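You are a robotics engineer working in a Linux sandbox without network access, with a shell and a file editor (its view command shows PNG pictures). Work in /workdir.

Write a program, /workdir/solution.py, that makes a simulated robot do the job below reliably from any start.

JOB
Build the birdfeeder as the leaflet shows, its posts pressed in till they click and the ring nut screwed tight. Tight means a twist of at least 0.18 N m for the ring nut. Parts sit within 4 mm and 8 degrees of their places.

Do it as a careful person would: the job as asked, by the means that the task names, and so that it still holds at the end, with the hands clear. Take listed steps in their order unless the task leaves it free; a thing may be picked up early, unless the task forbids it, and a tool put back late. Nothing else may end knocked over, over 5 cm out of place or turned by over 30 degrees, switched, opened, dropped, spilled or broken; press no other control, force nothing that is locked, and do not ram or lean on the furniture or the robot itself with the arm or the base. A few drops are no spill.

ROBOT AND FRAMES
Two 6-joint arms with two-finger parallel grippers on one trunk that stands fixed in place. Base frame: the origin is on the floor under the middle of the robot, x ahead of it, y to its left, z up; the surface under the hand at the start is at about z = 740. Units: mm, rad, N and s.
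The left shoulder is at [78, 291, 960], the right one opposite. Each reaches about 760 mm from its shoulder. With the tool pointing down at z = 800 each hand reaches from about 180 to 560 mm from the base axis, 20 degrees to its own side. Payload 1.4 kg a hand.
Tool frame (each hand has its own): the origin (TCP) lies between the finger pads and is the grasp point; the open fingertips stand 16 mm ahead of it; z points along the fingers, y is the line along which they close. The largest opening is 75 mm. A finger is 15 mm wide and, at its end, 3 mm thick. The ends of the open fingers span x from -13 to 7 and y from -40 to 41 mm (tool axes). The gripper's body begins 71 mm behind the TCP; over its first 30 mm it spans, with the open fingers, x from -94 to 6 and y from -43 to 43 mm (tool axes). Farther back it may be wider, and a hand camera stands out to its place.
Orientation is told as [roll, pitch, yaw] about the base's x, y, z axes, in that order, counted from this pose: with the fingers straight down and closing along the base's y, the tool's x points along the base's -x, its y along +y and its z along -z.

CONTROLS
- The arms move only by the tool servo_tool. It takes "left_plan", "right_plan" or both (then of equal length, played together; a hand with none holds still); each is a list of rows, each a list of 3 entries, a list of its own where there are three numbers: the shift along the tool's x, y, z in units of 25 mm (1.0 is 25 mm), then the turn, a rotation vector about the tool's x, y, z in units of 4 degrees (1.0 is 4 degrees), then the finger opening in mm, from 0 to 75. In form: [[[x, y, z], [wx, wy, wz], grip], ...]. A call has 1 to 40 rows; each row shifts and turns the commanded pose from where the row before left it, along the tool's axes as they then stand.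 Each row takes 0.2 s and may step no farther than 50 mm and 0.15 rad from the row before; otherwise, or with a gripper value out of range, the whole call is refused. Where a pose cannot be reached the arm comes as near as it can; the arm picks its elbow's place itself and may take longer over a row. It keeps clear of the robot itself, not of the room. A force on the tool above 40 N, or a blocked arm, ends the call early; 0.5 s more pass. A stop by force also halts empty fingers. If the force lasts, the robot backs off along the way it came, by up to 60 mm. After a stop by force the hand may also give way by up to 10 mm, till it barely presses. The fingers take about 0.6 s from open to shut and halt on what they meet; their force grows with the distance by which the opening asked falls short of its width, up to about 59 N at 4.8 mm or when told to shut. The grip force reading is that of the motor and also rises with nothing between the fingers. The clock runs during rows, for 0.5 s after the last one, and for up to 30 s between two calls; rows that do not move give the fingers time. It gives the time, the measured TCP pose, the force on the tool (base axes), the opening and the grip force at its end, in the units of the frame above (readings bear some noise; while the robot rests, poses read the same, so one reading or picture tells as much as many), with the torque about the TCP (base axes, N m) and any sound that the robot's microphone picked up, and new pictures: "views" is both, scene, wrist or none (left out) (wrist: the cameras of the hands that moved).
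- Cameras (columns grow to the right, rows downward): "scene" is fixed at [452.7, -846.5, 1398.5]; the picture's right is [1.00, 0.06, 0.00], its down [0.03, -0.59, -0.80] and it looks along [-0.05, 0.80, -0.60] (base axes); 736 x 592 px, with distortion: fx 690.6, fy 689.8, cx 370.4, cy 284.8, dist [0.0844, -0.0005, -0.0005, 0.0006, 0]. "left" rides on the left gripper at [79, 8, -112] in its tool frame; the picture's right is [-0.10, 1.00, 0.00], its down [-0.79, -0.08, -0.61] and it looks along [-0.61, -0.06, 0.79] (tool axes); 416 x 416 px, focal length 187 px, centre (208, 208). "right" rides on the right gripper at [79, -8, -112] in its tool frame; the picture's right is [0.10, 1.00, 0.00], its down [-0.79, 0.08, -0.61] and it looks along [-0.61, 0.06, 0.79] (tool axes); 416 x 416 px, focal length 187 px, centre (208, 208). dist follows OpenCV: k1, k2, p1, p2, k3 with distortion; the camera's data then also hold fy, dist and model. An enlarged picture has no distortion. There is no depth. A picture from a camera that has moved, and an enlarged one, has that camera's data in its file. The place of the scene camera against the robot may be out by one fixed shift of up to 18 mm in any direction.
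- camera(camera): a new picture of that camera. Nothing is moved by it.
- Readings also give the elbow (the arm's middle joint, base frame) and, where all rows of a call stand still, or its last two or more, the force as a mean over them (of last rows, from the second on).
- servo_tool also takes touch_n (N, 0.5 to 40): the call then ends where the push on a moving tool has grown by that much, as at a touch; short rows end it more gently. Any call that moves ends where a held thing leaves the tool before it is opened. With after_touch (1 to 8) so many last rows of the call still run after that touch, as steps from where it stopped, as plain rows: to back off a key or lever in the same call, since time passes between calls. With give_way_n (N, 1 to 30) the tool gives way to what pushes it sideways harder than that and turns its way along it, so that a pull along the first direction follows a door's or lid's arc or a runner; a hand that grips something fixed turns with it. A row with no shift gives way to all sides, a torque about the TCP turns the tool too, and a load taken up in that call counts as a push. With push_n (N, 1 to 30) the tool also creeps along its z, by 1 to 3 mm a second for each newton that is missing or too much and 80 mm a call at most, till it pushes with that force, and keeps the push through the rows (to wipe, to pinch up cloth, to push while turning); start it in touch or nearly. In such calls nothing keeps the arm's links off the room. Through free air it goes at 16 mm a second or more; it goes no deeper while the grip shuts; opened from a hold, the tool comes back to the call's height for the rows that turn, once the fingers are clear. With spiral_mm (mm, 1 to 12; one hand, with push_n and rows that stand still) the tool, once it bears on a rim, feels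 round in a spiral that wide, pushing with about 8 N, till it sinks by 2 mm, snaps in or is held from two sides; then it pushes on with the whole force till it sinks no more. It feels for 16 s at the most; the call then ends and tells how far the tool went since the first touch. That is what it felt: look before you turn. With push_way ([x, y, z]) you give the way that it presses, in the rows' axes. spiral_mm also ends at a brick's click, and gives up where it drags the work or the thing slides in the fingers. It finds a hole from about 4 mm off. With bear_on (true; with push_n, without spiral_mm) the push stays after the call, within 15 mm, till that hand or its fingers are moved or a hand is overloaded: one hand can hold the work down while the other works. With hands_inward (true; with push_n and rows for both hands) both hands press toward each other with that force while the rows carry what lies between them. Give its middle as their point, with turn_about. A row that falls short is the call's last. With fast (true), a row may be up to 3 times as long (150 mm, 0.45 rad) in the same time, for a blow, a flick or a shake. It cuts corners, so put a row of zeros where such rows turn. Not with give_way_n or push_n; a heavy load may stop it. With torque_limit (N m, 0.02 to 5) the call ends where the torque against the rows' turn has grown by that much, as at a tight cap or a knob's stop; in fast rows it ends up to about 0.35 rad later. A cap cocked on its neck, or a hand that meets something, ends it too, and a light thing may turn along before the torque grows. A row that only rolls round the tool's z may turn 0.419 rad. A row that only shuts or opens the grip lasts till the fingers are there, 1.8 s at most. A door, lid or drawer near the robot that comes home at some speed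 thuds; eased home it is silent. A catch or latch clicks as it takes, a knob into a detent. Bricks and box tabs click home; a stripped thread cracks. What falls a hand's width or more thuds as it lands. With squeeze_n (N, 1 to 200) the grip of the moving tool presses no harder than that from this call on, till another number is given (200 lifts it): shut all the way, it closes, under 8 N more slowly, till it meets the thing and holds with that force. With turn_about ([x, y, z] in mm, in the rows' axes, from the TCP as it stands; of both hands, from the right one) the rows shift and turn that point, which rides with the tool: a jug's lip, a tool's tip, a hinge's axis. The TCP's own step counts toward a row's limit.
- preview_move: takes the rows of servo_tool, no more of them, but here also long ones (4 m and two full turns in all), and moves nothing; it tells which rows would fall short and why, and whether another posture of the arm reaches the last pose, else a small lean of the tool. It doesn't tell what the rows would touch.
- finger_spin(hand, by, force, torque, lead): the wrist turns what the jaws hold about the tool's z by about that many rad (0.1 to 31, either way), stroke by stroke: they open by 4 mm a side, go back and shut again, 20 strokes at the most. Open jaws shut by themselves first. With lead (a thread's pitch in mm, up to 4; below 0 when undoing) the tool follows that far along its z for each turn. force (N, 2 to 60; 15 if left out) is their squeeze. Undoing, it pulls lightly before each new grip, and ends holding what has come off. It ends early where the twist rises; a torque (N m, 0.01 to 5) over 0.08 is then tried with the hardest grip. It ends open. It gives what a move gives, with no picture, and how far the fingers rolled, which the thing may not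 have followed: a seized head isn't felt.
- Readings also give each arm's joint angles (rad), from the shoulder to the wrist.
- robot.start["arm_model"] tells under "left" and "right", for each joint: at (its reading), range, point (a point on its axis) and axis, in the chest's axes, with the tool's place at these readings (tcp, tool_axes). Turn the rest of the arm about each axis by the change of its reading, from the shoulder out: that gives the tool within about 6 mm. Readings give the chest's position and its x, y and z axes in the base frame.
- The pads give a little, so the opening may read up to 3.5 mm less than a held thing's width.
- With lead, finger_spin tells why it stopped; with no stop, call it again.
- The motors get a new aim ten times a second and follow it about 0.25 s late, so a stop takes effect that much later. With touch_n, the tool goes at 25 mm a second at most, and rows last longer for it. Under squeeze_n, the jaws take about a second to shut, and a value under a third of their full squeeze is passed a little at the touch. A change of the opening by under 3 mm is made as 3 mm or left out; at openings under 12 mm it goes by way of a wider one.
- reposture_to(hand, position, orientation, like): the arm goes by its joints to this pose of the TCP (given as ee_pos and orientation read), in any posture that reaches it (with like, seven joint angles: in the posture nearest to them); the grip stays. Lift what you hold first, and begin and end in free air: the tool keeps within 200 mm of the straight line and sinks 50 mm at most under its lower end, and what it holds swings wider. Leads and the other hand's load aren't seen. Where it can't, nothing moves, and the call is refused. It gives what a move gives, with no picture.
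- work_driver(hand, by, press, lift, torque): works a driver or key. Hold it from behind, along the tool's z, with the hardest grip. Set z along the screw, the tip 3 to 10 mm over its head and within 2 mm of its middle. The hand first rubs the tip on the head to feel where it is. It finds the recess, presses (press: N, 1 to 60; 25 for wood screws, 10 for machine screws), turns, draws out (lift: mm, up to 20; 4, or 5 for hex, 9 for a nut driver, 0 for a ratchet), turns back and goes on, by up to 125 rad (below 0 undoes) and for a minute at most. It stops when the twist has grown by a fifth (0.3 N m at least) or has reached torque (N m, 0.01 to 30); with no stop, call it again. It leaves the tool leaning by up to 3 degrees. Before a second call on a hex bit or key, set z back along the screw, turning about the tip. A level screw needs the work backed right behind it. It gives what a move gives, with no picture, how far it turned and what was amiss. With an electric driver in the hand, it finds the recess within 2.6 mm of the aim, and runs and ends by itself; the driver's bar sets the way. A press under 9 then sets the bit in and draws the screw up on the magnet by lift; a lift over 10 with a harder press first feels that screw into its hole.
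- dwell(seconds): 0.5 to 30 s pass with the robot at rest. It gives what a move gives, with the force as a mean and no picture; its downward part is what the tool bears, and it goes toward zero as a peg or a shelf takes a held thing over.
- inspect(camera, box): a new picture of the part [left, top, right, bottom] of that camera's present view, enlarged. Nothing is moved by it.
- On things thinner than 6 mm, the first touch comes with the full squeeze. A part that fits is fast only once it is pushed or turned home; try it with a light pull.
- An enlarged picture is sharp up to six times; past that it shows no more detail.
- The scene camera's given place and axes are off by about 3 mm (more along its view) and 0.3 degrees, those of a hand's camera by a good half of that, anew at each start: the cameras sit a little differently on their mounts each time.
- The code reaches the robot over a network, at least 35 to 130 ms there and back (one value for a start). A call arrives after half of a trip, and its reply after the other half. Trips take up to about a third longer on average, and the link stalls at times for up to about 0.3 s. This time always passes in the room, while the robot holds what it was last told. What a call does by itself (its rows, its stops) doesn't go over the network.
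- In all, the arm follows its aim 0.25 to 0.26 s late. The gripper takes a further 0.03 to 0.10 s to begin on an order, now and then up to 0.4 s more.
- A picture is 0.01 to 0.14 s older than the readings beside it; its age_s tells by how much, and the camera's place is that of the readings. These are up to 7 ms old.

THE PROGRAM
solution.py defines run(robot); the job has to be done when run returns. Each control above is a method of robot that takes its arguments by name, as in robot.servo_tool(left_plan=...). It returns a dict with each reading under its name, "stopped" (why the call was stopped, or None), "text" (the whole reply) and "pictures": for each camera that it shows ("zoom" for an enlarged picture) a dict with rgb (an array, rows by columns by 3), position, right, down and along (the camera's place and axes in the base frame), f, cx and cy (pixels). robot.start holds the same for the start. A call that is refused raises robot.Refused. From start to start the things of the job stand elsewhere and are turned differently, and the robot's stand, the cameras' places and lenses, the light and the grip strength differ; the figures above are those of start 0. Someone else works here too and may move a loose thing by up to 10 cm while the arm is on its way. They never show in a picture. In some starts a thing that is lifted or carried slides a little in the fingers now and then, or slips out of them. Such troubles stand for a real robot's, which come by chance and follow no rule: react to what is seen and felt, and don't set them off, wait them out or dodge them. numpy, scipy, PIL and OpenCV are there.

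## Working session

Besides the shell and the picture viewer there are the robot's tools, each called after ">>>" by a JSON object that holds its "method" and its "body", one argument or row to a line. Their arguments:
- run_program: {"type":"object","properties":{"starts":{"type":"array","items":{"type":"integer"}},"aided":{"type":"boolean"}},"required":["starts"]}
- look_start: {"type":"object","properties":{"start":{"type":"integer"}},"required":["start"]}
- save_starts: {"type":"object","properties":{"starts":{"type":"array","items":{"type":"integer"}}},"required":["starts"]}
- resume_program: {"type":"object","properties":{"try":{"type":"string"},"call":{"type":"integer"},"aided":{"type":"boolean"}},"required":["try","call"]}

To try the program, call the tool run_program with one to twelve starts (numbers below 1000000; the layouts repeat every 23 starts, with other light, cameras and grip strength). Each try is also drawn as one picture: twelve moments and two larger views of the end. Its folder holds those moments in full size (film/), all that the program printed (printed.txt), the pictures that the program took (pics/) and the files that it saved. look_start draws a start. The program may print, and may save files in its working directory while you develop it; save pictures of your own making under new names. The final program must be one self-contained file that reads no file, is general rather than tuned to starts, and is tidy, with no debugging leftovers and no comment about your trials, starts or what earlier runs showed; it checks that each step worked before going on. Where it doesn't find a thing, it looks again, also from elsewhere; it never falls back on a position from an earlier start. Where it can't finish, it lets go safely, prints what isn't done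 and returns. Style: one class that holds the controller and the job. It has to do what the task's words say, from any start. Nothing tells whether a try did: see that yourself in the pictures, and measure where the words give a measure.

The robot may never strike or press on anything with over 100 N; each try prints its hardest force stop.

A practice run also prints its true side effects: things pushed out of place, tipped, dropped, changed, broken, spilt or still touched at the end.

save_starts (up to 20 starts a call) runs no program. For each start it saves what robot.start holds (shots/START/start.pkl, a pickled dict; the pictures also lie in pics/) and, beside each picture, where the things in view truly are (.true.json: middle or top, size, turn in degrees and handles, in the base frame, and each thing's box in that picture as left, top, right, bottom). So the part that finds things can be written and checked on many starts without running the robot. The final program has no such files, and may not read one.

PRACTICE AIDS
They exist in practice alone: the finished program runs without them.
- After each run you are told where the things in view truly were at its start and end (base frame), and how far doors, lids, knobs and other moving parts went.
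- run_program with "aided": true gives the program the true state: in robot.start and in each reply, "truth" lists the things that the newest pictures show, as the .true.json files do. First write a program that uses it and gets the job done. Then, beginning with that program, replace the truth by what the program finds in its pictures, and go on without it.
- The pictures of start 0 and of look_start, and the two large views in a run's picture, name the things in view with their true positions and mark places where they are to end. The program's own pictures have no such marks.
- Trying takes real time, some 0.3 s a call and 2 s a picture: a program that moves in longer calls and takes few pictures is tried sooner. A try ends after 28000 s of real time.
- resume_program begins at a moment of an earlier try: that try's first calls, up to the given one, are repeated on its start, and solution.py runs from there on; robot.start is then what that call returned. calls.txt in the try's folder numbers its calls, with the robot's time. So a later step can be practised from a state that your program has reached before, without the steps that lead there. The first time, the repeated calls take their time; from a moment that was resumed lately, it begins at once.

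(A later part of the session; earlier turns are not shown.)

View /workdir/pics/a.png

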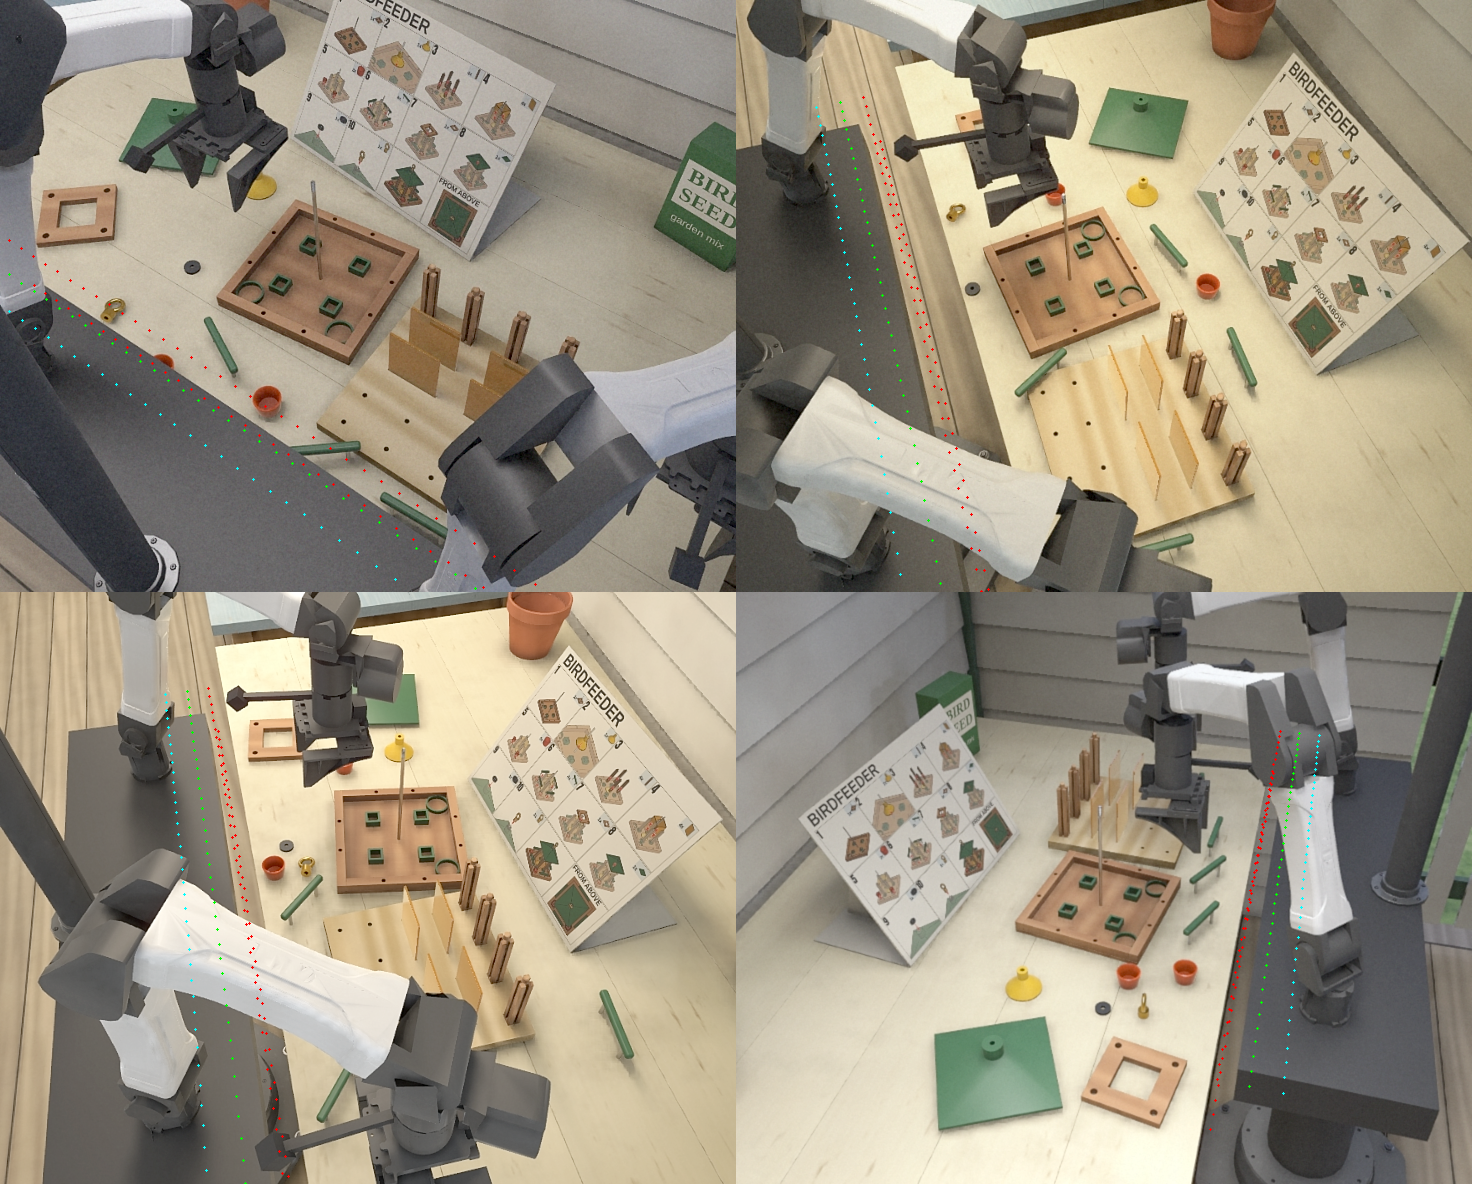

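```bash
cd /workdir && ls && wc -l src/*.py && cat build.sh && cat src/a_geom.py
```

```text
__pycache__
build.sh
dev
feas.sh
mont.py
mv.py
pics
resume.txt
runs
shots
sl.sh
sm.py
solution.py
src
start0
sv.py
  186 src/a_geom.py
  263 src/b_models.py
  304 src/c_vision.py
  196 src/d_plan.py
  354 src/e_class.py
  264 src/f_job.py
   76 src/g_nut.py
   20 src/h_main.py
 1663 total
#!/bin/bash
# build.sh [experiment]  -> solution.py
cd /workdir
if [ -z "$1" ]; then cat src/[a-z]_*.py > solution.py; else cat src/[a-z]_*.py dev/tail.py dev/x_$1.py > solution.py; fi
python3 -m py_compile solution.py && wc -l solution.py
"""Builds the birdfeeder with two soft arms, guided by the cameras on the hands.

Poses are 4 x 4 matrices (or stacks of them) in mm. A part's own frame has its origin in the
middle of its foot and its z pointing up, as the part stands in the finished feeder.
"""
from itertools import product
from types import SimpleNamespace as Record

import cv2
import numpy as np
from numpy import cos, pi, radians, sin
from numpy.linalg import inv, norm
from scipy.ndimage import binary_fill_holes
from scipy.optimize import least_squares
from scipy.sparse.csgraph import dijkstra
from scipy.spatial.distance import cdist
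from scipy.spatial.transform import Rotation

TABLE = 740.0


# ---------------------------------------------------------------- poses

def shift(x=0.0, y=0.0, z=0.0):
    x, y, z = np.broadcast_arrays(x, y, z)
    out = np.tile(np.eye(4), x.shape + (1, 1))
    out[..., :3, 3] = np.stack([x, y, z], -1)
    return out


def about(axis, angle):
    out = np.tile(np.eye(4), np.shape(angle) + (1, 1))
    i, j = (axis + 1) % 3, (axis + 2) % 3
    out[..., i, i] = out[..., j, j] = cos(angle)
    out[..., j, i], out[..., i, j] = sin(angle), -sin(angle)
    return out


def pose(position=(0, 0, 0), rotvec=(0, 0, 0)):
    out = np.eye(4)
    out[:3, :3], out[:3, 3] = cv2.Rodrigues(np.array(rotvec, float))[0], position
    return out


def turn_of(frame):
    return Rotation.from_matrix(frame[..., :3, :3]).as_rotvec()


def carry(frame, points):
    return np.asarray(points, float) @ frame[..., :3, :3].swapaxes(-1, -2) + (
        frame[..., None, :3, 3] if frame.ndim > 2 else frame[:3, 3])


def nudged(frame, step, pivot):
    """The frame shifted by step[:3] and turned about the pivot by step[3:], in the outer axes."""
    return pose(pivot + step[:3], step[3:]) @ shift(*-pivot) @ frame


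def gap(start, end):
    """The step that nudges one frame, about its origin, onto the other."""
    return np.r_[end[:3, 3] - start[:3, 3], turn_of(end @ inv(start))]


def yaw_of(frame):
    return np.arctan2(frame[1, 0], frame[0, 0])


def unit(vectors):
    return vectors / np.maximum(norm(vectors, axis=-1, keepdims=True), 1e-9)


def pointing(yaw, tilt):
    """The tool with its fingers swung up from straight down by tilt, toward the heading yaw."""
    return about(2, yaw) @ about(1, pi - tilt)


def read_pose(reply, hand):
    turn = Rotation.from_euler('xyz', reply[hand + '_orientation'])
    return pose(reply[hand + '_ee_pos'], turn.as_rotvec()) @ about(1, pi)


def camera_pose(picture):
    axes = Rotation.from_matrix(np.array([picture[key] for key in ('right', 'down', 'along')]).T)
    return pose(picture['position'], axes.as_rotvec())


# ---------------------------------------------------------------- arms

LOW = np.array([-2.583, -1.536, 0.4, -1.536, 0.035, -2.059])
HIGH = np.array([3.019, 2.059, 3.054, 1.536, 3.107, 2.059])
WRIST = np.array([-44, 0, -166.3])
UPPER_ARM, FOREARM, FOREARM_ANGLE = 264, np.hypot(245, 60), np.arctan2(60, 245)
LEVERS = np.array([650, 650, 480, 280, 210, 150])
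SOFTNESS = np.array([3.5, 2.7, 2.7, 50, 45, 45]) * 1e-6


def arm_model(side, values=np.zeros(14)):
    """An arm's errors: how far its root is shifted and leans, its joints' offsets, and their sag."""
    root = shift(60, 300 * side, 960) @ pose(values[:3], (*radians(values[3:5]), 0))
    return Record(side=side, root=root, offsets=radians(values[5:11]), sag=radians(values[11:14]))


def bending(model, joints):
    """How far the joints truly stand from their readings."""
    upper, fore, hand = np.moveaxis(np.cumsum(joints[..., 1:4], -1), -1, 0)
    at_wrist = 1.7 * sin(hand) - 0.4 * cos(hand)
    at_elbow = at_wrist + 4.4 * sin(fore) - 1.1 * cos(fore)
    out = np.zeros_like(joints) + model.offsets
    out[..., 1:4] += model.sag * np.stack([at_elbow + 7.9 * sin(upper), at_elbow, at_wrist], -1)
    return out


def links(model, joints):
    """Frames of the upper arm, forearm, wrist and tool for these joint readings."""
    side, q = model.side, np.moveaxis(joints + bending(model, joints), -1, 0)
    upper = model.root @ about(2, -side * q[0]) @ shift(20) @ about(1, q[1])
    fore = upper @ shift(z=UPPER_ARM) @ about(1, q[2] - pi / 2)
    wrist = fore @ shift(245, 0, 60) @ about(1, q[3] - pi / 2)
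    tool = (wrist @ shift(z=-74) @ about(0, side * (q[4] - pi / 2)) @ about(2, side * q[5])
            @ about(1, pi) @ shift(*-WRIST))
    return upper, fore, wrist, tool


def joints_for(model, tool):
    """Joint readings for tool poses; the elbow comes out straight where they are too far off."""
    side, tool = model.side, inv(model.root) @ tool
    x, y, z = np.moveaxis((tool @ shift(*WRIST))[..., :3, 3], -1, 0)
    heading = np.arctan2(y, x)
    m = about(2, -heading) @ tool @ about(1, pi)
    pitch = np.arctan2(m[..., 0, 2], m[..., 2, 2])
    out, up = np.hypot(x, y) - 20 + 74 * sin(pitch), z + 74 * cos(pitch)
    bend = np.arccos(np.clip((out ** 2 + up ** 2 - UPPER_ARM ** 2 - FOREARM ** 2)
                             / (2 * UPPER_ARM * FOREARM), -1, 1))
    shoulder = np.arctan2(out, up) - np.arctan2(FOREARM * sin(bend), UPPER_ARM + FOREARM * cos(bend))
    elbow = bend + FOREARM_ANGLE
    true = np.stack([-side * heading, shoulder, elbow, pitch + pi - shoulder - elbow,
                     pi / 2 - side * np.arcsin(np.clip(m[..., 1, 2], -1, 1)),
                     side * np.arctan2(m[..., 1, 0], m[..., 1, 1])], -1)
    return true - bending(model, true - bending(model, true))


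def winding(model, joints, point, force):
    """How far past these readings the soft joints must be aimed to exert the force at a point."""
    local = carry(inv(links(model, joints)[3]), [point])
    levers = (carry(links(model, joints + 1e-4 * np.eye(6))[3], local)[:, 0] - point) / 1e-4
    return SOFTNESS * (levers @ force)


def leeway(joints):
    return np.minimum(joints - LOW, HIGH - joints).min(-1)


def balls_along(start, end, radius, pitch):
    """Rows of x, y, z and radius."""
    count = int(np.ceil(norm(np.subtract(end, start)) / pitch)) + 1
    return np.c_[np.linspace(start, end, count), np.full(count, radius)]


FINGER = np.vstack([
    balls_along((back + r, r, z), (7 - r, r, z), r, max(5, 1.5 * r))
    for z, back, r in ((14.5, -7, 1.5), (10, -11, 2), (4, -16, 2.7), (-3, -22, 3.4), (-11, -29, 4.3),
                       (-20, -37, 6), (-31, -48, 8.5), (-44, -66, 11), (-55, -94, 12))])
PALM = np.vstack([balls_along((-85, y, -74), (-5, y, -74), 14, 16) for y in (-34, -17, 0, 17, 34)]
                 + [balls_along((-44, 0, -105), (-44, 0, -165), 33, 20),
                    balls_along((-80, 0, -100), (-80, 0, -100), 20, 20),
                    balls_along((-10, 0, -122), (70, 0, -122), 11, 10)])
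ARM = (balls_along((0, 0, 170), (0, 0, 264), 55, 50),
       np.vstack([balls_along((0, 0, 0), (60, 0, 60), 58, 45), balls_along((100, 0, 60), (245, 0, 60), 46, 36)]),
       np.vstack([balls_along((45, 0, -74), (75, 0, -74), 48, 30), balls_along((0, 0, 0), (30, 0, -35), 44, 30)]))


def hand_balls(side, opening):
    finger = FINGER + (0, opening / 2, 0, 0)
    return np.vstack([finger, finger * (1, -1, 1, 1), PALM, [(86, 8 * side, -121, 21)]])


def placed_balls(frames, balls):
    radii = np.broadcast_to(balls[:, 3:], frames.shape[:-2] + (len(balls), 1))
    return np.concatenate([carry(frames, balls[:, :3]), radii], -1)


def arm_balls(model, joints, tool_balls):
    return np.concatenate([placed_balls(frames, balls) for frames, balls
                           in zip(links(model, joints), ARM + (tool_balls,))], -2)
```

```bash
cd /workdir && cat src/b_models.py
```

```text
# ---------------------------------------------------------------- shapes

SIGNS = (-1, 1)
CORNERS = list(product(SIGNS, SIGNS))


def line(start, end, count, radius=0.0, core=0.0):
    """Samples of a sharp edge or, given a radius, of a bar that is rounded about a square core."""
    start, end = np.array(start, float), np.array(end, float)
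    return [('edges', (*point, *unit(end - start), radius, core))
            for point in np.linspace(start, end, count + 2)[1:-1]]


def circle(x, y, z, r, count):
    return [('edges', (x + r * cos(a), y + r * sin(a), z, -sin(a), cos(a), 0, 0, 0))
            for a in np.arange(count) * 2 * pi / count]


def square(x, y, z, half, count):
    return sum((line((x - half, y + k * half, z), (x + half, y + k * half, z), count)
                + line((x + k * half, y - half, z), (x + k * half, y + half, z), count)
                for k in SIGNS), [])


def risers(x, y, foot, top, half_x, half_y, count):
    return sum((line((x + i * half_x, y + j * half_y, foot), (x + i * half_x, y + j * half_y, top), count)
                for i, j in CORNERS), [])


def block(x, y, foot, top, half_x, half_y):
    return [('blocks', (x, y, (foot + top) / 2, half_x, half_y, (top - foot) / 2))]


def lathe(x, y, foot, top, foot_r, top_r, count=0):
    """A solid of revolution, with so many samples on each side of its outline."""
    slope = (top_r - foot_r) / (top - foot)
    return [('lathes', (x, y, foot, top, foot_r, slope))] + [
        ('flanks', (x, y, z, foot_r + slope * (z - foot), slope, k))
        for z in np.linspace(foot, top, count + 2)[1:-1] for k in SIGNS]


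def shape_of(*pieces):
    """Collects edges for fitting pictures and solids for hiding and for collisions."""
    rows = sum(pieces, [])
    shape = Record(**{name: np.array([row for kind, row in rows if kind == name], float).reshape(-1, width)
                      for name, width in (('edges', 8), ('flanks', 6), ('blocks', 6), ('lathes', 6))})
    bounds = [(b[:3], b[3:]) for b in shape.blocks]
    for x, y, foot, top, r, slope in shape.lathes:
        r = max(r, r + slope * (top - foot))
        bounds.append((np.array([x, y, (foot + top) / 2]), np.array([r, r, (top - foot) / 2])))
    shape.low = np.min([middle - half for middle, half in bounds], 0)
    shape.high = np.max([middle + half for middle, half in bounds], 0)
    shape.middle = (shape.low + shape.high) / 2
    return shape


def joined(shape, *others):
    """One shape made of this one and of others, given as (shape, pose), that stand square on it."""
    pieces = []
    for part, where in ((shape, np.eye(4)),) + others:
        turn = where[:3, :3]
        pieces += [('edges', (*carry(where, e[:3]), *turn @ e[3:6], *e[6:])) for e in part.edges]
        pieces += [('flanks', (*carry(where, f[:3]), *f[3:])) for f in part.flanks]
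        pieces += [('blocks', (*carry(where, b[:3]), *np.abs(turn) @ b[3:])) for b in part.blocks]
        pieces += [('lathes', (*carry(where, c[:3]), c[3] + where[2, 3], *c[4:])) for c in part.lathes]
    return shape_of(pieces)


def hulls(shape):
    """Corner points of each of the shape's solids."""
    angles = np.arange(12) * pi / 6
    return [b[:3] + b[3:] * list(product(SIGNS, repeat=3)) for b in shape.blocks] + [
        np.vstack([np.c_[x + radius * cos(angles), y + radius * sin(angles), np.full(12, z)]
                   for z, radius in ((foot, r), (top, r + slope * (top - foot)))])
        for x, y, foot, top, r, slope in shape.lathes]


def balls_of(shape):
    """Balls that cover the shape, for when it is carried."""
    pitch = np.clip(np.prod(np.sort(shape.high - shape.low)[1:]) ** 0.5 / 7, 9, 24)
    counts = np.ceil((shape.high - shape.low) / pitch).astype(int)
    cell = (shape.high - shape.low) / counts
    points = shape.low + cell * (np.indices(counts).reshape(3, -1).T + 0.5)
    points = points[distance(shape, points) < 0.45 * pitch]
    return np.c_[points, np.full(len(points), 0.6 * cell.max())]


def distance(shape, points):
    """Signed distance from points in the shape's frame to its solids."""
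    def outside(parts):
        return norm(np.maximum(parts, 0), axis=-1) + np.minimum(parts.max(-1), 0)

    p = points[:, None]
    x, y, foot, top, r, slope = shape.lathes.T
    wall = (np.hypot(p[..., 0] - x, p[..., 1] - y) - r
            - slope * (np.clip(p[..., 2], foot, top) - foot)) / np.hypot(1, slope)
    ends = np.maximum(foot - p[..., 2], p[..., 2] - top)
    return np.c_[outside(np.abs(p - shape.blocks[:, :3]) - shape.blocks[:, 3:]),
                 outside(np.stack([wall, ends], -1))].min(1)


FLOOR, RIM, SOCKET_TOP, RING_TOP, ROD_TOP = 8.5, 24.0, 21.9, 16.1, 222.0
POST_SHOULDER, POST_TOP, PANE_TOP, EYE = 125.7, 136.0, 108.0, 28.35


def base_shape():
    pieces = [square(0, 0, RIM, 115, 36), square(0, 0, RIM, 99, 30), square(0, 0, 0.8, 115, 12),
              risers(0, 0, 0, RIM, 115, 115, 4), block(0, 0, 0, FLOOR, 115, 115),
              lathe(0, 0, FLOOR, 180, 2.95, 2.95, 28), lathe(0, 0, 180, ROD_TOP, 2.95, 2.95, 24),
              circle(0, 0, ROD_TOP, 2.7, 8)]
    for k in SIGNS:
        pieces += [block(107 * k, 0, 0, RIM, 8, 115), block(0, 107 * k, 0, RIM, 115, 8),
                   circle(79 * k, -79, RING_TOP, 21.4, 24), circle(79 * k, -79, RING_TOP, 18.4, 24),
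                   circle(79 * k, -79, FLOOR, 21.4, 12), lathe(79 * k, -79, FLOOR, RING_TOP, 21.4, 21.4)]
    for i, j in CORNERS:
        x, y = 45 * i, 45 * j
        pieces += [square(x, y, SOCKET_TOP, 13.4, 7), square(x, y, SOCKET_TOP, 9.4, 5),
                   square(x, y, FLOOR, 13.4, 4), risers(x, y, FLOOR, SOCKET_TOP, 13.4, 13.4, 3),
                   block(x, y, 0, SOCKET_TOP, 13.4, 13.4),
                   circle(35 * i, 107 * j, RIM, 3.3, 8), circle(107 * j, 35 * i, RIM, 3.3, 8)]
    return shape_of(*pieces)


def post_shape(half=8.85, groove=2.05):
    pieces = [risers(0, 0, 1, POST_SHOULDER, half, half, 24), square(0, 0, 0, half, 5),
              risers(0, 0, 15, POST_SHOULDER, groove, half, 14),
              risers(0, 0, 15, POST_SHOULDER, half, groove, 14), block(0, 0, 0, POST_SHOULDER, half, half),
              lathe(0, 0, POST_SHOULDER, POST_TOP, 5, 5, 3), circle(0, 0, POST_TOP, 4.5, 16)]
    for i, j in CORNERS:
        corner = (i * half, j * half, POST_SHOULDER)
        pieces += [line((i * groove, j * half, POST_SHOULDER), corner, 3),
                   line((i * half, j * groove, POST_SHOULDER), corner, 3)]
    return shape_of(*pieces)


def pane_shape(half=39.2, thick=1.4):
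    return shape_of(block(0, 0, 0, PANE_TOP, half, thick), risers(0, 0, 0, PANE_TOP, half, thick, 22),
                    *(line((-half, k * thick, z), (half, k * thick, z), 18)
                      for k in SIGNS for z in (0, PANE_TOP)))


def perch_shape(half=52, thick=6, edge=4, bar=36.1, leg=3):
    core, end = thick - edge, half - thick
    pieces = [block(0, 0, bar - thick, bar + thick, end, core), block(0, 0, bar - core, bar + core, end, thick),
              block(0, 0, bar - 4.3, bar + 4.3, half - 2, 4.3), line((-end, 0, bar), (end, 0, bar), 30, edge, core)]
    for k in SIGNS:
        pieces += [lathe(35 * k, 0, 0, bar - thick, leg, leg, 9), circle(35 * k, 0, 0, leg, 10),
                   line((k * end, -core, bar), (k * end, core, bar), 3, edge, core),
                   line((k * end, 0, bar - core), (k * end, 0, bar + core), 3, edge, core)]
    return shape_of(*pieces)


def frame_shape(outer=59, inner=30.1, top=12):
    middle, half = (outer + inner) / 2, (outer - inner) / 2
    return shape_of(risers(0, 0, 0, top, outer, outer, 3),
                    *(square(0, 0, z, outer, 24) + square(0, 0, z, inner, 12) for z in (0.3, top)),
                    *(block(k * middle, 0, 0, top, half, outer) + block(0, k * middle, 0, top, outer, half)
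                      for k in SIGNS),
                    *(circle(45 * i, 45 * j, top, 5.5, 14) for i, j in CORNERS))


def roof_shape(half=85, brim=6, eaves=11, knob=14.9, neck=46.2, top=66.3):
    steps = [(z, half + (knob - half) * (z - eaves) / (neck - eaves)) for z in (eaves, 22, 34)]
    return shape_of(square(0, 0, brim, half, 30), square(0, 0, eaves, half, 30),
                    *(block(0, 0, brim, z, a, a) for z, a in steps), lathe(0, 0, eaves, neck, half, knob),
                    block(0, 0, 0, brim, 29, 29), lathe(0, 0, neck, top, knob, knob, 8),
                    circle(0, 0, top, knob, 30), circle(0, 0, top, 3.5, 16), circle(0, 0, neck, knob, 12))


def cup_shape(foot=16, rim=20, inner=18, top=26):
    return shape_of(circle(0, 0, top, rim, 40), circle(0, 0, top, inner, 30), circle(0, 0, 0, foot, 30),
                    lathe(0, 0, 0, top, foot, rim, 8))


def barrel_pieces(radius=8.87, length=14.3):
    return [lathe(0, 0, 0, length, radius, radius, 9), lathe(0, 0, length, length + 3, radius, radius - 3, 1),
            circle(0, 0, 0, radius, 28), circle(0, 0, length, radius, 12), circle(0, 0, 0, 3.9, 10)]


def nut_shape(eye=EYE, ring=11.63, wire=3.2):
    pieces = barrel_pieces()
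    for a in np.arange(32) * pi / 16:
        x, z = ring * cos(a), eye + ring * sin(a)
        pieces += [[('edges', (x, 0, z, -sin(a), 0, cos(a), wire, 0))]]
    for a in np.arange(12) * pi / 6:
        z = eye + ring * sin(a)
        pieces += [block(ring * cos(a), 0, z - 2, z + 2, 2, wire - 0.5)]
    return shape_of(*pieces)


def rack_shape(near=-233, far=26, half=135, top=18):
    corners = [(near, -half), (far, -half), (far, half), (near, half)]
    return shape_of(block((near + far) / 2, 0, 0, top, (far - near) / 2, half),
                    *(circle(x, y, top, 3.3, 6) for x in (-211, -161) for y in (-105, -35, 35, 105)),
                    *(line((*corners[k - 1], z), (*corners[k], z), 30) for k in range(4) for z in (0.5, top)))


def fingers_shape(opening):
    pieces = [block(-44, 0, -86, -62, 50, 46)]
    for k in SIGNS:
        tip, heel, root, crest, knee, top = ((x, k * (opening / 2 + y), z) for x, y, z in (
            (5.7, 0.2, 14.6), (-7.3, 0.2, 14.6), (-44.4, 2, -28.1),
            (5.7, 2.9, 13.6), (5.6, 7.6, -12.1), (5.6, 23.7, -50.1)))
        pieces += [line(tip, heel, 6), line(heel, root, 20), line(crest, knee, 14), line(knee, top, 20),
                   line(tip, (*crest[:2], tip[2]), 3)]
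    return shape_of(*pieces)


SHAPES = {
    'base': base_shape(), 'rack': rack_shape(), 'post': post_shape(), 'pane': pane_shape(),
    'perch': perch_shape(), 'frame': frame_shape(), 'roof': roof_shape(), 'nut': nut_shape(), 'cup': cup_shape(),
    'cone': shape_of(circle(0, 0, 0, 30, 40), circle(0, 0, 2.85, 30, 40), circle(0, 0, 42, 9, 24),
                     circle(0, 0, 42, 3.66, 16), lathe(0, 0, 0, 2.85, 30, 30),
                     lathe(0, 0, 2.85, 26, 30, 9, 10), lathe(0, 0, 26, 42, 9, 9, 8)),
    'washer': shape_of(circle(0, 0, 5, 13, 40), circle(0, 0, 0, 13, 40), circle(0, 0, 5, 3.54, 20),
                       lathe(0, 0, 0, 5, 13, 13, 2)),
}
BARREL = shape_of(*barrel_pieces())
CHEST = shape_of(block(0, 0, 770, 872, 180, 470), block(-60, 0, 870, 1900, 110, 90), block(0, 0, 1400, 1900, 200, 200),
                 *(lathe(60, 300 * k, 850, 1000, 75, 75) for k in SIGNS))
LEAFLET = shape_of(block(800, 0, TABLE, 880, 190, 350), block(830, 0, TABLE, 1020, 150, 350))
UNSEEN = {'base': shape_of(block(560, 0, TABLE, TABLE + ROD_TOP, 280, 280)),
          'rack': shape_of(block(550, 0, TABLE, TABLE + POST_TOP, 300, 700))}
RACK_PLACES = {'post': [shift(0, y, 4) for y in (105, 35, -35, -105)],
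               'pane': [shift(x, y, 4) @ about(2, pi / 2) for x in (-109, -57) for y in (62, -62)]}
FULL_RACK = joined(SHAPES['rack'], *((SHAPES[kind], place) for kind in RACK_PLACES for place in RACK_PLACES[kind]))

COUNTS = {'base': 1, 'rack': 1, 'roof': 1, 'frame': 1, 'cone': 1, 'cup': 2, 'perch': 4, 'washer': 1, 'nut': 1}
SOLIDS = {kind: hulls(shape) for kind, shape in SHAPES.items()}
SOLIDS['perch'] = SOLIDS['perch'][:3]
SOLIDS['rack'] = hulls(FULL_RACK)[1:]


def yaws(span, pitch):
    return about(2, radians(np.arange(0, span, pitch)))


def attitudes(kind):
    """The ways in which a loose thing may rest on the table, each with the turns that differ."""
    if kind == 'nut':
        rests = [shift(z=z) @ about(0, lean) @ about(2, roll) @ shift(z=-18) for z, lean, roll
                 in ((8.7, pi / 2, -0.5), (8.7, pi / 2, 0), (8.7, pi / 2, 0.5), (12.4, 1.36, pi / 2))]
        return [yaws(360, 15) @ rest for rest in rests] + [yaws(180, 30)]
    if kind == 'perch':
        return [yaws(180, 10)] + [yaws(180, 10) @ shift(z=6) @ about(0, 1.49 * k) @ shift(z=-36) for k in SIGNS]
    if kind == 'rack':
        return [about(2, radians(np.arange(-30, 31, 6)))]
    return [yaws(90, 9) if kind in ('base', 'roof', 'frame') else yaws(1, 1)]


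def rested(kind, where):
    """The pose raised or lowered till the thing rests on the table; the nut also tips till it lies lowest."""
    axis, pivot = unit(np.cross(where[:3, 2], (0, 0, 1))), carry(where, (0, 0, 16))
    poses = np.array([nudged(where, np.r_[0, 0, 0, axis * radians(angle)], pivot)
                      for angle in (range(-25, 26) if kind == 'nut' else [0])])
    lowest = carry(poses, np.vstack(hulls(SHAPES[kind])))[..., 2].min(1)
    return shift(z=TABLE - lowest.max()) @ poses[lowest.argmax()]


def within_reach(point):
    return 150 < point[0] < 800 and abs(point[1]) < 650
```

```bash
cd /workdir && cat src/c_vision.py
```

```text
# ---------------------------------------------------------------- pictures

PICTURE = 416
NEAR, FAR = (6, 4, 3, 2, 2, 1.5), (12, 8, 6, 4, 3, 2, 2, 1.5)


def gradients(image):
    smooth = cv2.GaussianBlur(image.astype(np.float32), (0, 0), 0.8)
    return dict(dx=cv2.Scharr(smooth, -1, 1, 0) / 32, dy=cv2.Scharr(smooth, -1, 0, 1) / 32)


def view_of(picture, camera, balls):
    """A picture with its gradients, the camera's pose, and the hand's balls that may hide things."""
    return Record(rgb=picture['rgb'], f=picture['f'], centre=np.array([picture['cx'], picture['cy']]) - 0.5,
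                  camera=camera, balls=balls[(balls[:, :3] - camera[:3, 3]) @ camera[:3, 2] > balls[:, 3] + 15],
                  **gradients(picture['rgb']))


def shadowless(view):
    """The view with gradients of hue alone."""
    return Record(**{**vars(view), **gradients(60 * np.diff(np.log(view.rgb + 12.0)))})


def pixels(view, points):
    local = carry(inv(view.camera), points)
    return local[..., :2] / np.maximum(local[..., 2:], 1e-3) * view.f + view.centre


def at_height(view, spots, height):
    rays = np.c_[(np.atleast_2d(spots) - view.centre) / view.f, np.ones(np.size(spots) // 2)] @ view.camera[:3, :3].T
    return view.camera[:3, 3] + rays * (height - view.camera[2, 3]) / np.minimum(rays[:, 2:], -1e-3)


def outline(shape, eye):
    """Points and directions of the shape's edges and contours, as seen from eye."""
    points, along, radius, core = np.split(shape.edges, (3, 6, 7), axis=1)
    out = unit(np.cross(along, points - eye))
    out = radius * out + core * np.sign(out.round(3))
    bars = radius[:, 0] > 0
    x, y, z, r, slope, side = shape.flanks.T
    ratio = (r + slope * (eye[2] - z)) / np.maximum(np.hypot(eye[0] - x, eye[1] - y), 1e-6)
    angle = np.arctan2(eye[1] - y, eye[0] - x) + side * np.arccos(np.clip(ratio, -1, 1))
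    rim = np.c_[x + r * cos(angle), y + r * sin(angle), z]
    up = unit(np.c_[slope * cos(angle), slope * sin(angle), np.ones(len(z))]) * (np.abs(ratio) < 1)[:, None]
    return np.vstack([points + out, (points - out)[bars], rim]), np.vstack([along, along[bars], up])


def hidden(shape, eye, points, grow=-0.15):
    """Which points the shape's solids hide from eye."""
    rays = points - eye
    rays[np.abs(rays) < 1e-9] = 1e-9
    middle, half = shape.blocks[:, None, :3], shape.blocks[:, None, 3:] + grow
    a, b = (middle - half - eye) / rays, (middle + half - eye) / rays
    enter, leave = np.minimum(a, b).max(2), np.maximum(a, b).min(2)
    out = ((enter < leave) & (enter < 1) & (leave > 0)).any(0)
    for x, y, foot, top, r, slope in shape.lathes:
        a, b = (foot - grow - eye[2]) / rays[:, 2], (top + grow - eye[2]) / rays[:, 2]
        enter, leave = np.maximum(np.minimum(a, b), 0), np.minimum(np.maximum(a, b), 1)
        off, r, growth = eye[:2] - (x, y), r + grow + slope * (eye[2] - foot), slope * rays[:, 2]
        a, b = (rays[:, :2] ** 2).sum(1) - growth ** 2, rays[:, :2] @ off - r * growth
        t = np.array([enter, leave, np.clip(-b / np.where(np.abs(a) < 1e-9, 1e-9, a), enter, leave)])
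        out |= (enter < leave) & (((a * t + 2 * b) * t).min(0) + off @ off < r * r)
    return out


def in_sight(view, points, obstacles):
    eye = view.camera[:3, 3]
    spots = pixels(view, points)
    seen = (spots > 3).all(1) & (spots < np.array(view.rgb.shape[1::-1]) - 4).all(1)
    seen &= (points - eye) @ view.camera[:3, 2] > 20
    rays, centres = unit(points - eye), view.balls[:, :3] - eye
    reach = np.minimum(rays @ centres.T, norm(points - eye, axis=1)[:, None])
    seen &= ((centres ** 2).sum(1) - reach * (2 * rays @ centres.T - reach) > (view.balls[:, 3] + 0.7) ** 2).all(1)
    for shape, where in obstacles:
        back = inv(where)
        seen[seen] = ~hidden(shape, carry(back, eye), carry(back, points[seen]), 0.3)
    return seen


def samples(view, shape, where, obstacles=()):
    """The shape's visible edge points: in its own frame, in the picture, and their normals there."""
    eye = carry(inv(where), view.camera[:3, 3])
    points, along = outline(shape, eye)
    seen = ~hidden(shape, eye, points) & (norm(np.cross(along, unit(points - eye)), axis=1) > 0.2)
    seen[seen] = in_sight(view, carry(where, points[seen]), obstacles)
    points, along = points[seen], along[seen]
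    spots = pixels(view, carry(where, points))
    along = unit(pixels(view, carry(where, points + 0.1 * along)) - spots)
    return points, spots, along[:, ::-1] * (-1, 1)


def edge_strength(view, spots, normals, taps=(0,)):
    """The colour gradient across edges, at several spots for each normal."""
    maps = [(spots + tap * normals[:, None, ::-1] * (1, -1)).astype(np.float32) for tap in taps]
    dx, dy = (sum(cv2.remap(d, m, None, cv2.INTER_LINEAR) for m in maps) for d in (view.dx, view.dy))
    nx, ny = normals.T.astype(np.float32)[:, :, None, None]
    return np.maximum(norm(dx * nx + dy * ny, axis=2) - norm(dx * ny - dy * nx, axis=2), 0) / len(taps)


def nearest_edges(view, spots, normals, reach):
    """How far along its normal each spot has an edge, and a weight for it."""
    steps = np.arange(-reach - 1, reach + 1.01, 0.5)
    g = edge_strength(view, spots[:, None] + steps[:, None] * normals[:, None], normals, (-1.5, 0, 1.5))
    middle = g[:, 2:-2]
    peak = (middle >= g[:, 1:-3]) & (middle > g[:, 3:-1]) & (middle >= g[:, :-4]) & (middle >= g[:, 4:])
    score = peak * middle / (middle + 8) * np.exp(-(steps[2:-2] / reach) ** 2)
    k, rows = score.argmax(1) + 2, np.arange(len(spots))
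    a, b, c = g[rows, k - 2], g[rows, k], g[rows, k + 2]
    offset = steps[k] + np.clip(0.5 * (a - c) / np.minimum(a - 2 * b + c, -1e-6), -0.5, 0.5)
    return offset, (score.max(1) > 0) * b * b / (b * b + 16)


def best_slide(view, spots, normals, reach):
    """The shift in the picture that lays the spots on edges best, and how well."""
    pick = np.linspace(0, len(spots) - 1, min(len(spots), 150)).astype(int)
    steps = np.linspace(-reach, reach, 2 * int(min(reach / 1.5, 20)) + 1)
    grid = np.stack(np.meshgrid(steps, steps), -1).reshape(-1, 2)
    g = edge_strength(view, spots[pick, None] + grid, normals[pick])
    score = (g / (g + 6)).mean(0) * np.exp(-0.15 * (grid ** 2).sum(1) / reach ** 2)
    return grid[score.argmax()], score.max()


def fit(views, shape, start, spread, obstacles=(), search=0, anchor=None, reaches=NEAR, where=None):
    """Fits the shape's pose to the edges in the views.

    spread is how far its anchor point is expected to lie from start: mm along and degrees about
    the outer axes. The result's quality is the share of the edge points in view that were found.
    """
    anchor = shape.middle if anchor is None else anchor
    prior = np.diag(np.r_[spread[:3], radians(spread[3:])] ** -2.0)
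    where, first = start if where is None else where, carry(start, anchor)
    for reach in reaches:
        found = []
        for view in views:
            points, spots, normals = samples(view, shape, where, obstacles)
            if len(points) > 5:
                spots = spots + (best_slide(view, spots, normals, search)[0] if search else 0)
                offset, weight = nearest_edges(view, spots, normals, reach)
                found.append((view, points, spots + offset[:, None] * normals, normals, weight))
        if not found:
            return Record(pose=start, quality=0.0, count=0, information=prior)
        for scale in (0.6 * reach + search, 0.45 * reach, 0.3 * reach, 0.3 * reach):
            pivot = carry(where, anchor)
            information, good = prior.copy(), []
            pull = -prior @ np.r_[pivot - first, turn_of(where @ inv(start))]
            for view, points, targets, normals, weight in found:
                world = carry(where, points)
                local = carry(inv(view.camera), world)
                flat = local[:, :2] / local[:, 2:]
                miss = ((targets - flat * view.f - view.centre) * normals).sum(1)
                slope = np.c_[normals, -(normals * flat).sum(1)] * view.f / local[:, 2:] @ view.camera[:3, :3].T
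                slope = np.c_[slope, np.cross(world - pivot, slope)]
                trust = weight / (1 + (miss / scale) ** 2) ** 2
                information += slope.T @ (slope * trust[:, None])
                pull += slope.T @ (trust * miss)
                good += list((np.abs(miss) < 1.2) & (weight > 0.2))
            where = nudged(where, np.linalg.solve(information, pull), pivot)
        search = 0
    return Record(pose=where, quality=np.mean(good), count=sum(good), information=information)


def locate(views, shape, start, spread, obstacles, anchor, slide, enough=0.8, plane=(0, 1)):
    """Fits from beginnings up to slide mm off along two outer axes, till a fit is good enough."""
    scale = views[0].f / norm(views[0].camera[:3, 3] - carry(start, anchor))
    best = fit(views, shape, start, spread, obstacles, slide * scale, anchor, FAR)
    count = int(np.clip((slide * scale / 9) ** 2, 4, 36))
    for k in range(count):
        if best.quality > enough:
            break
        step = np.zeros(3)
        step[list(plane)] = np.array([cos(2.4 * k), sin(2.4 * k)]) * slide * np.sqrt(k / count)
        found = fit(views, shape, start, spread, obstacles, min(3 * scale, 12), anchor, FAR, shift(*step) @ start)
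        best = max(best, found, key=lambda result: result.count * result.quality)
    return best


CALIBRATION_SPREAD = np.r_[[12] * 3, [0.7] * 2, 0.8, 1, 1, [2.5] * 3, 0.1, 0.15, 0.5, [0.4] * 3, radians([0.2] * 3)]


def level(where):
    return shift(*where[:2, 3], TABLE) @ about(2, yaw_of(where))


def calibration(side, mount, sightings):
    """The arm model and camera mount that explain the sightings, and each sighting's miss in mm.

    A sighting holds the joint readings, the pose of a landmark on the table as the camera saw it
    there, the landmark's number, and how many mm it may be out.
    """
    reads, seen, marks, spreads = (np.array(column) for column in zip(*sightings))
    marks = np.unique(marks, return_inverse=True)[1]
    as_read = links(arm_model(side), reads)[3]
    first = (as_read @ mount @ seen)[np.unique(marks, return_index=True)[1]]

    def unpacked(values):
        return arm_model(side, values), nudged(mount, values[14:20], np.zeros(3))

    def misses(values):
        model, camera = unpacked(values)
        x, y, yaw = values[20:].reshape(-1, 3)[marks].T
        tools, where = links(model, reads)[3], shift(x, y, TABLE) @ about(2, yaw)
        error = where @ inv(tools @ camera @ seen)
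        middle = (tools[..., 3] + where[..., 3])[..., None] / 2
        return np.c_[(error @ middle - middle)[:, :3, 0], turn_of(error) * 200], (tools - as_read)[:, :3, 3].mean(0)

    def costs(values):
        miss, drift = misses(values)
        return np.r_[(miss / spreads[:, None]).ravel(), drift / 4, values[:20] / CALIBRATION_SPREAD]

    start = np.r_[np.zeros(20), np.ravel([(*where[:2, 3], yaw_of(where)) for where in first])]
    values = least_squares(costs, start, method='lm').x
    return *unpacked(values), np.abs(misses(values)[0]).max(1)


def tints(view):
    """Per pixel: the logarithms of red over green, green over blue, and green; and whether the table may show."""
    size = len(view.rgb)
    x, y, _ = at_height(view, np.indices((size, size))[::-1].reshape(2, -1).T, TABLE).T.reshape(3, size, size)
    free = np.ones((size, size), np.uint8)
    depth = (view.balls[:, :3] - view.camera[:3, 3]) @ view.camera[:3, 2]
    for spot, radius, far in zip(pixels(view, view.balls[:, :3]), view.balls[:, 3], depth):
        cv2.circle(free, tuple(int(c) for c in spot), int(1.15 * (radius + 3) * view.f / far), 0, -1)
    red, green, blue = np.moveaxis(np.log(cv2.GaussianBlur(view.rgb.astype(np.float32), (0, 0), 0.7) + 6), 2, 0)
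    return np.dstack([red - green, green - blue, green]), (free > 0) & (x > 100) & (x < 950) & (np.abs(y) < 750)


def table_tint(view):
    tint, free = tints(view)
    table = tint[free]
    table = table[table[:, 2] >= np.median(table[:, 2])]
    return np.median(table[table[:, 1] <= np.percentile(table[:, 1], 70), :2], axis=0)


def colours(view, table):
    """Masks of the parts' colours, judged against the table's tint, and of where the table may show."""
    tint, free = tints(view)
    a, b, green = np.moveaxis(tint - (*table, 0), 2, 0)
    width = int(60 * view.f / max(view.camera[2, 3] - TABLE, 100)) | 1
    shade = green - cv2.morphologyEx(green, cv2.MORPH_CLOSE, np.ones((width, width), np.uint8))
    verdant, wood = a < -0.15, (a > 0.18) & (a < 0.55) & (b > 0.05) & (b < 0.55)
    amber = (a > 0.2) & (a < 0.7) & (b > 0.3)
    masks = dict(base=wood | verdant | amber, frame=wood, post=wood, pane=amber, rack=wood | amber, roof=verdant,
                 perch=verdant, cup=binary_fill_holes(a > 0.48),
                 cone=(b > 0.45) & (a > 0) & (a < 0.33) & (b > 2.5 * a),
                 nut=(a > -0.08) & (a < 0.45) & (b > 1.2 * a) & (b - 0.3 * shade > 0.22) & (b > 0.03),
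                 washer=(shade < -0.5) & (np.abs(a) < 0.15) & (b < 0.06))
    return {kind: mask & free for kind, mask in masks.items()}, free


def silhouette(view, solids, where, border):
    """The outline of the solids filled in, with a margin round it, and its corner in the picture."""
    polygons = [pixels(view, carry(where, corners)).clip(-400, 800) for corners in solids]
    every = np.vstack(polygons)
    corner = np.floor(every.min(0)).astype(int) - border
    canvas = np.zeros((np.ceil(every.max(0)).astype(int) + border + 1 - corner)[::-1], np.uint8)
    for polygon in polygons:
        cv2.fillConvexPoly(canvas, cv2.convexHull(np.round((polygon - corner) * 8).astype(np.int32)), 1, 8, 3)
    return canvas, corner


def likeness(view, mask, free, solids, where, reach):
    """Slides the solids' silhouette over the mask. Returns the best score and the pose there."""
    inside, corner = silhouette(view, solids, where, 6)
    around = cv2.dilate(inside, np.ones((11, 11), np.uint8)) - cv2.dilate(inside, np.ones((3, 3), np.uint8))
    size = (inside.shape[1] + 2 * reach, inside.shape[0] + 2 * reach)
    cut = np.array([[1, 0, reach - corner[0]], [0, 1, reach - corner[1]]], float)
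    mask, free = (cv2.warpAffine(image, cut, size) for image in (mask, free))
    inside, around = (np.float32(image / max(image.sum(), 1)) for image in (inside, around))
    score = (cv2.matchTemplate(mask, 1.3 * inside - around, cv2.TM_CCORR)
             - 0.3 * cv2.matchTemplate(free, inside, cv2.TM_CCORR))
    _, best, _, spot = cv2.minMaxLoc(score)
    middle = carry(where, np.vstack(solids).mean(0))
    return best, shift(*(at_height(view, pixels(view, middle) + spot - reach, middle[2])[0] - middle)) @ where


def guesses(view, mask, free, solids, attitudes):
    """For each patch of the mask, the poses on the table that would explain it, the best first."""
    corners = np.vstack(solids)
    size = np.ptp(corners, axis=0).max()
    count, _, stats, centres = cv2.connectedComponentsWithStats(
        cv2.morphologyEx(mask.astype(np.uint8), cv2.MORPH_CLOSE, np.ones((3, 3), np.uint8)))
    out = []
    for (_, _, width, height, area), centre in zip(stats[1:], centres[1:]):
        scale = view.f / ((at_height(view, centre, TABLE)[0] - view.camera[:3, 3]) @ view.camera[:3, 2])
        if area < 12 or not 0.5 < max(width, height) / (size * scale) < 5:
            continue
        shrink = min(1.0, 48 / (size * scale))
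        small = Record(camera=view.camera, f=view.f * shrink, centre=(view.centre + 0.5) * shrink - 0.5)
        images = [cv2.resize(np.float32(image), None, fx=shrink, fy=shrink, interpolation=cv2.INTER_AREA)
                  for image in (mask, free)]
        options = []
        for family in attitudes:
            tries = []
            for attitude in family:
                middle = carry(attitude, corners.mean(0)) + (0, 0, TABLE)
                where = shift(*(at_height(view, centre, middle[2])[0] - middle)) @ shift(z=TABLE) @ attitude
                for reach in (int(max(width, height) * shrink / 2) + 4, 5, 2):
                    score, where = likeness(small, *images, solids, where, reach)
                tries.append(Record(score=score, pose=where))
            options.append(max(tries, key=lambda option: option.score))
        out.append(sorted(options, key=lambda option: -option.score))
    return sorted(out, key=lambda options: -options[0].score)
```

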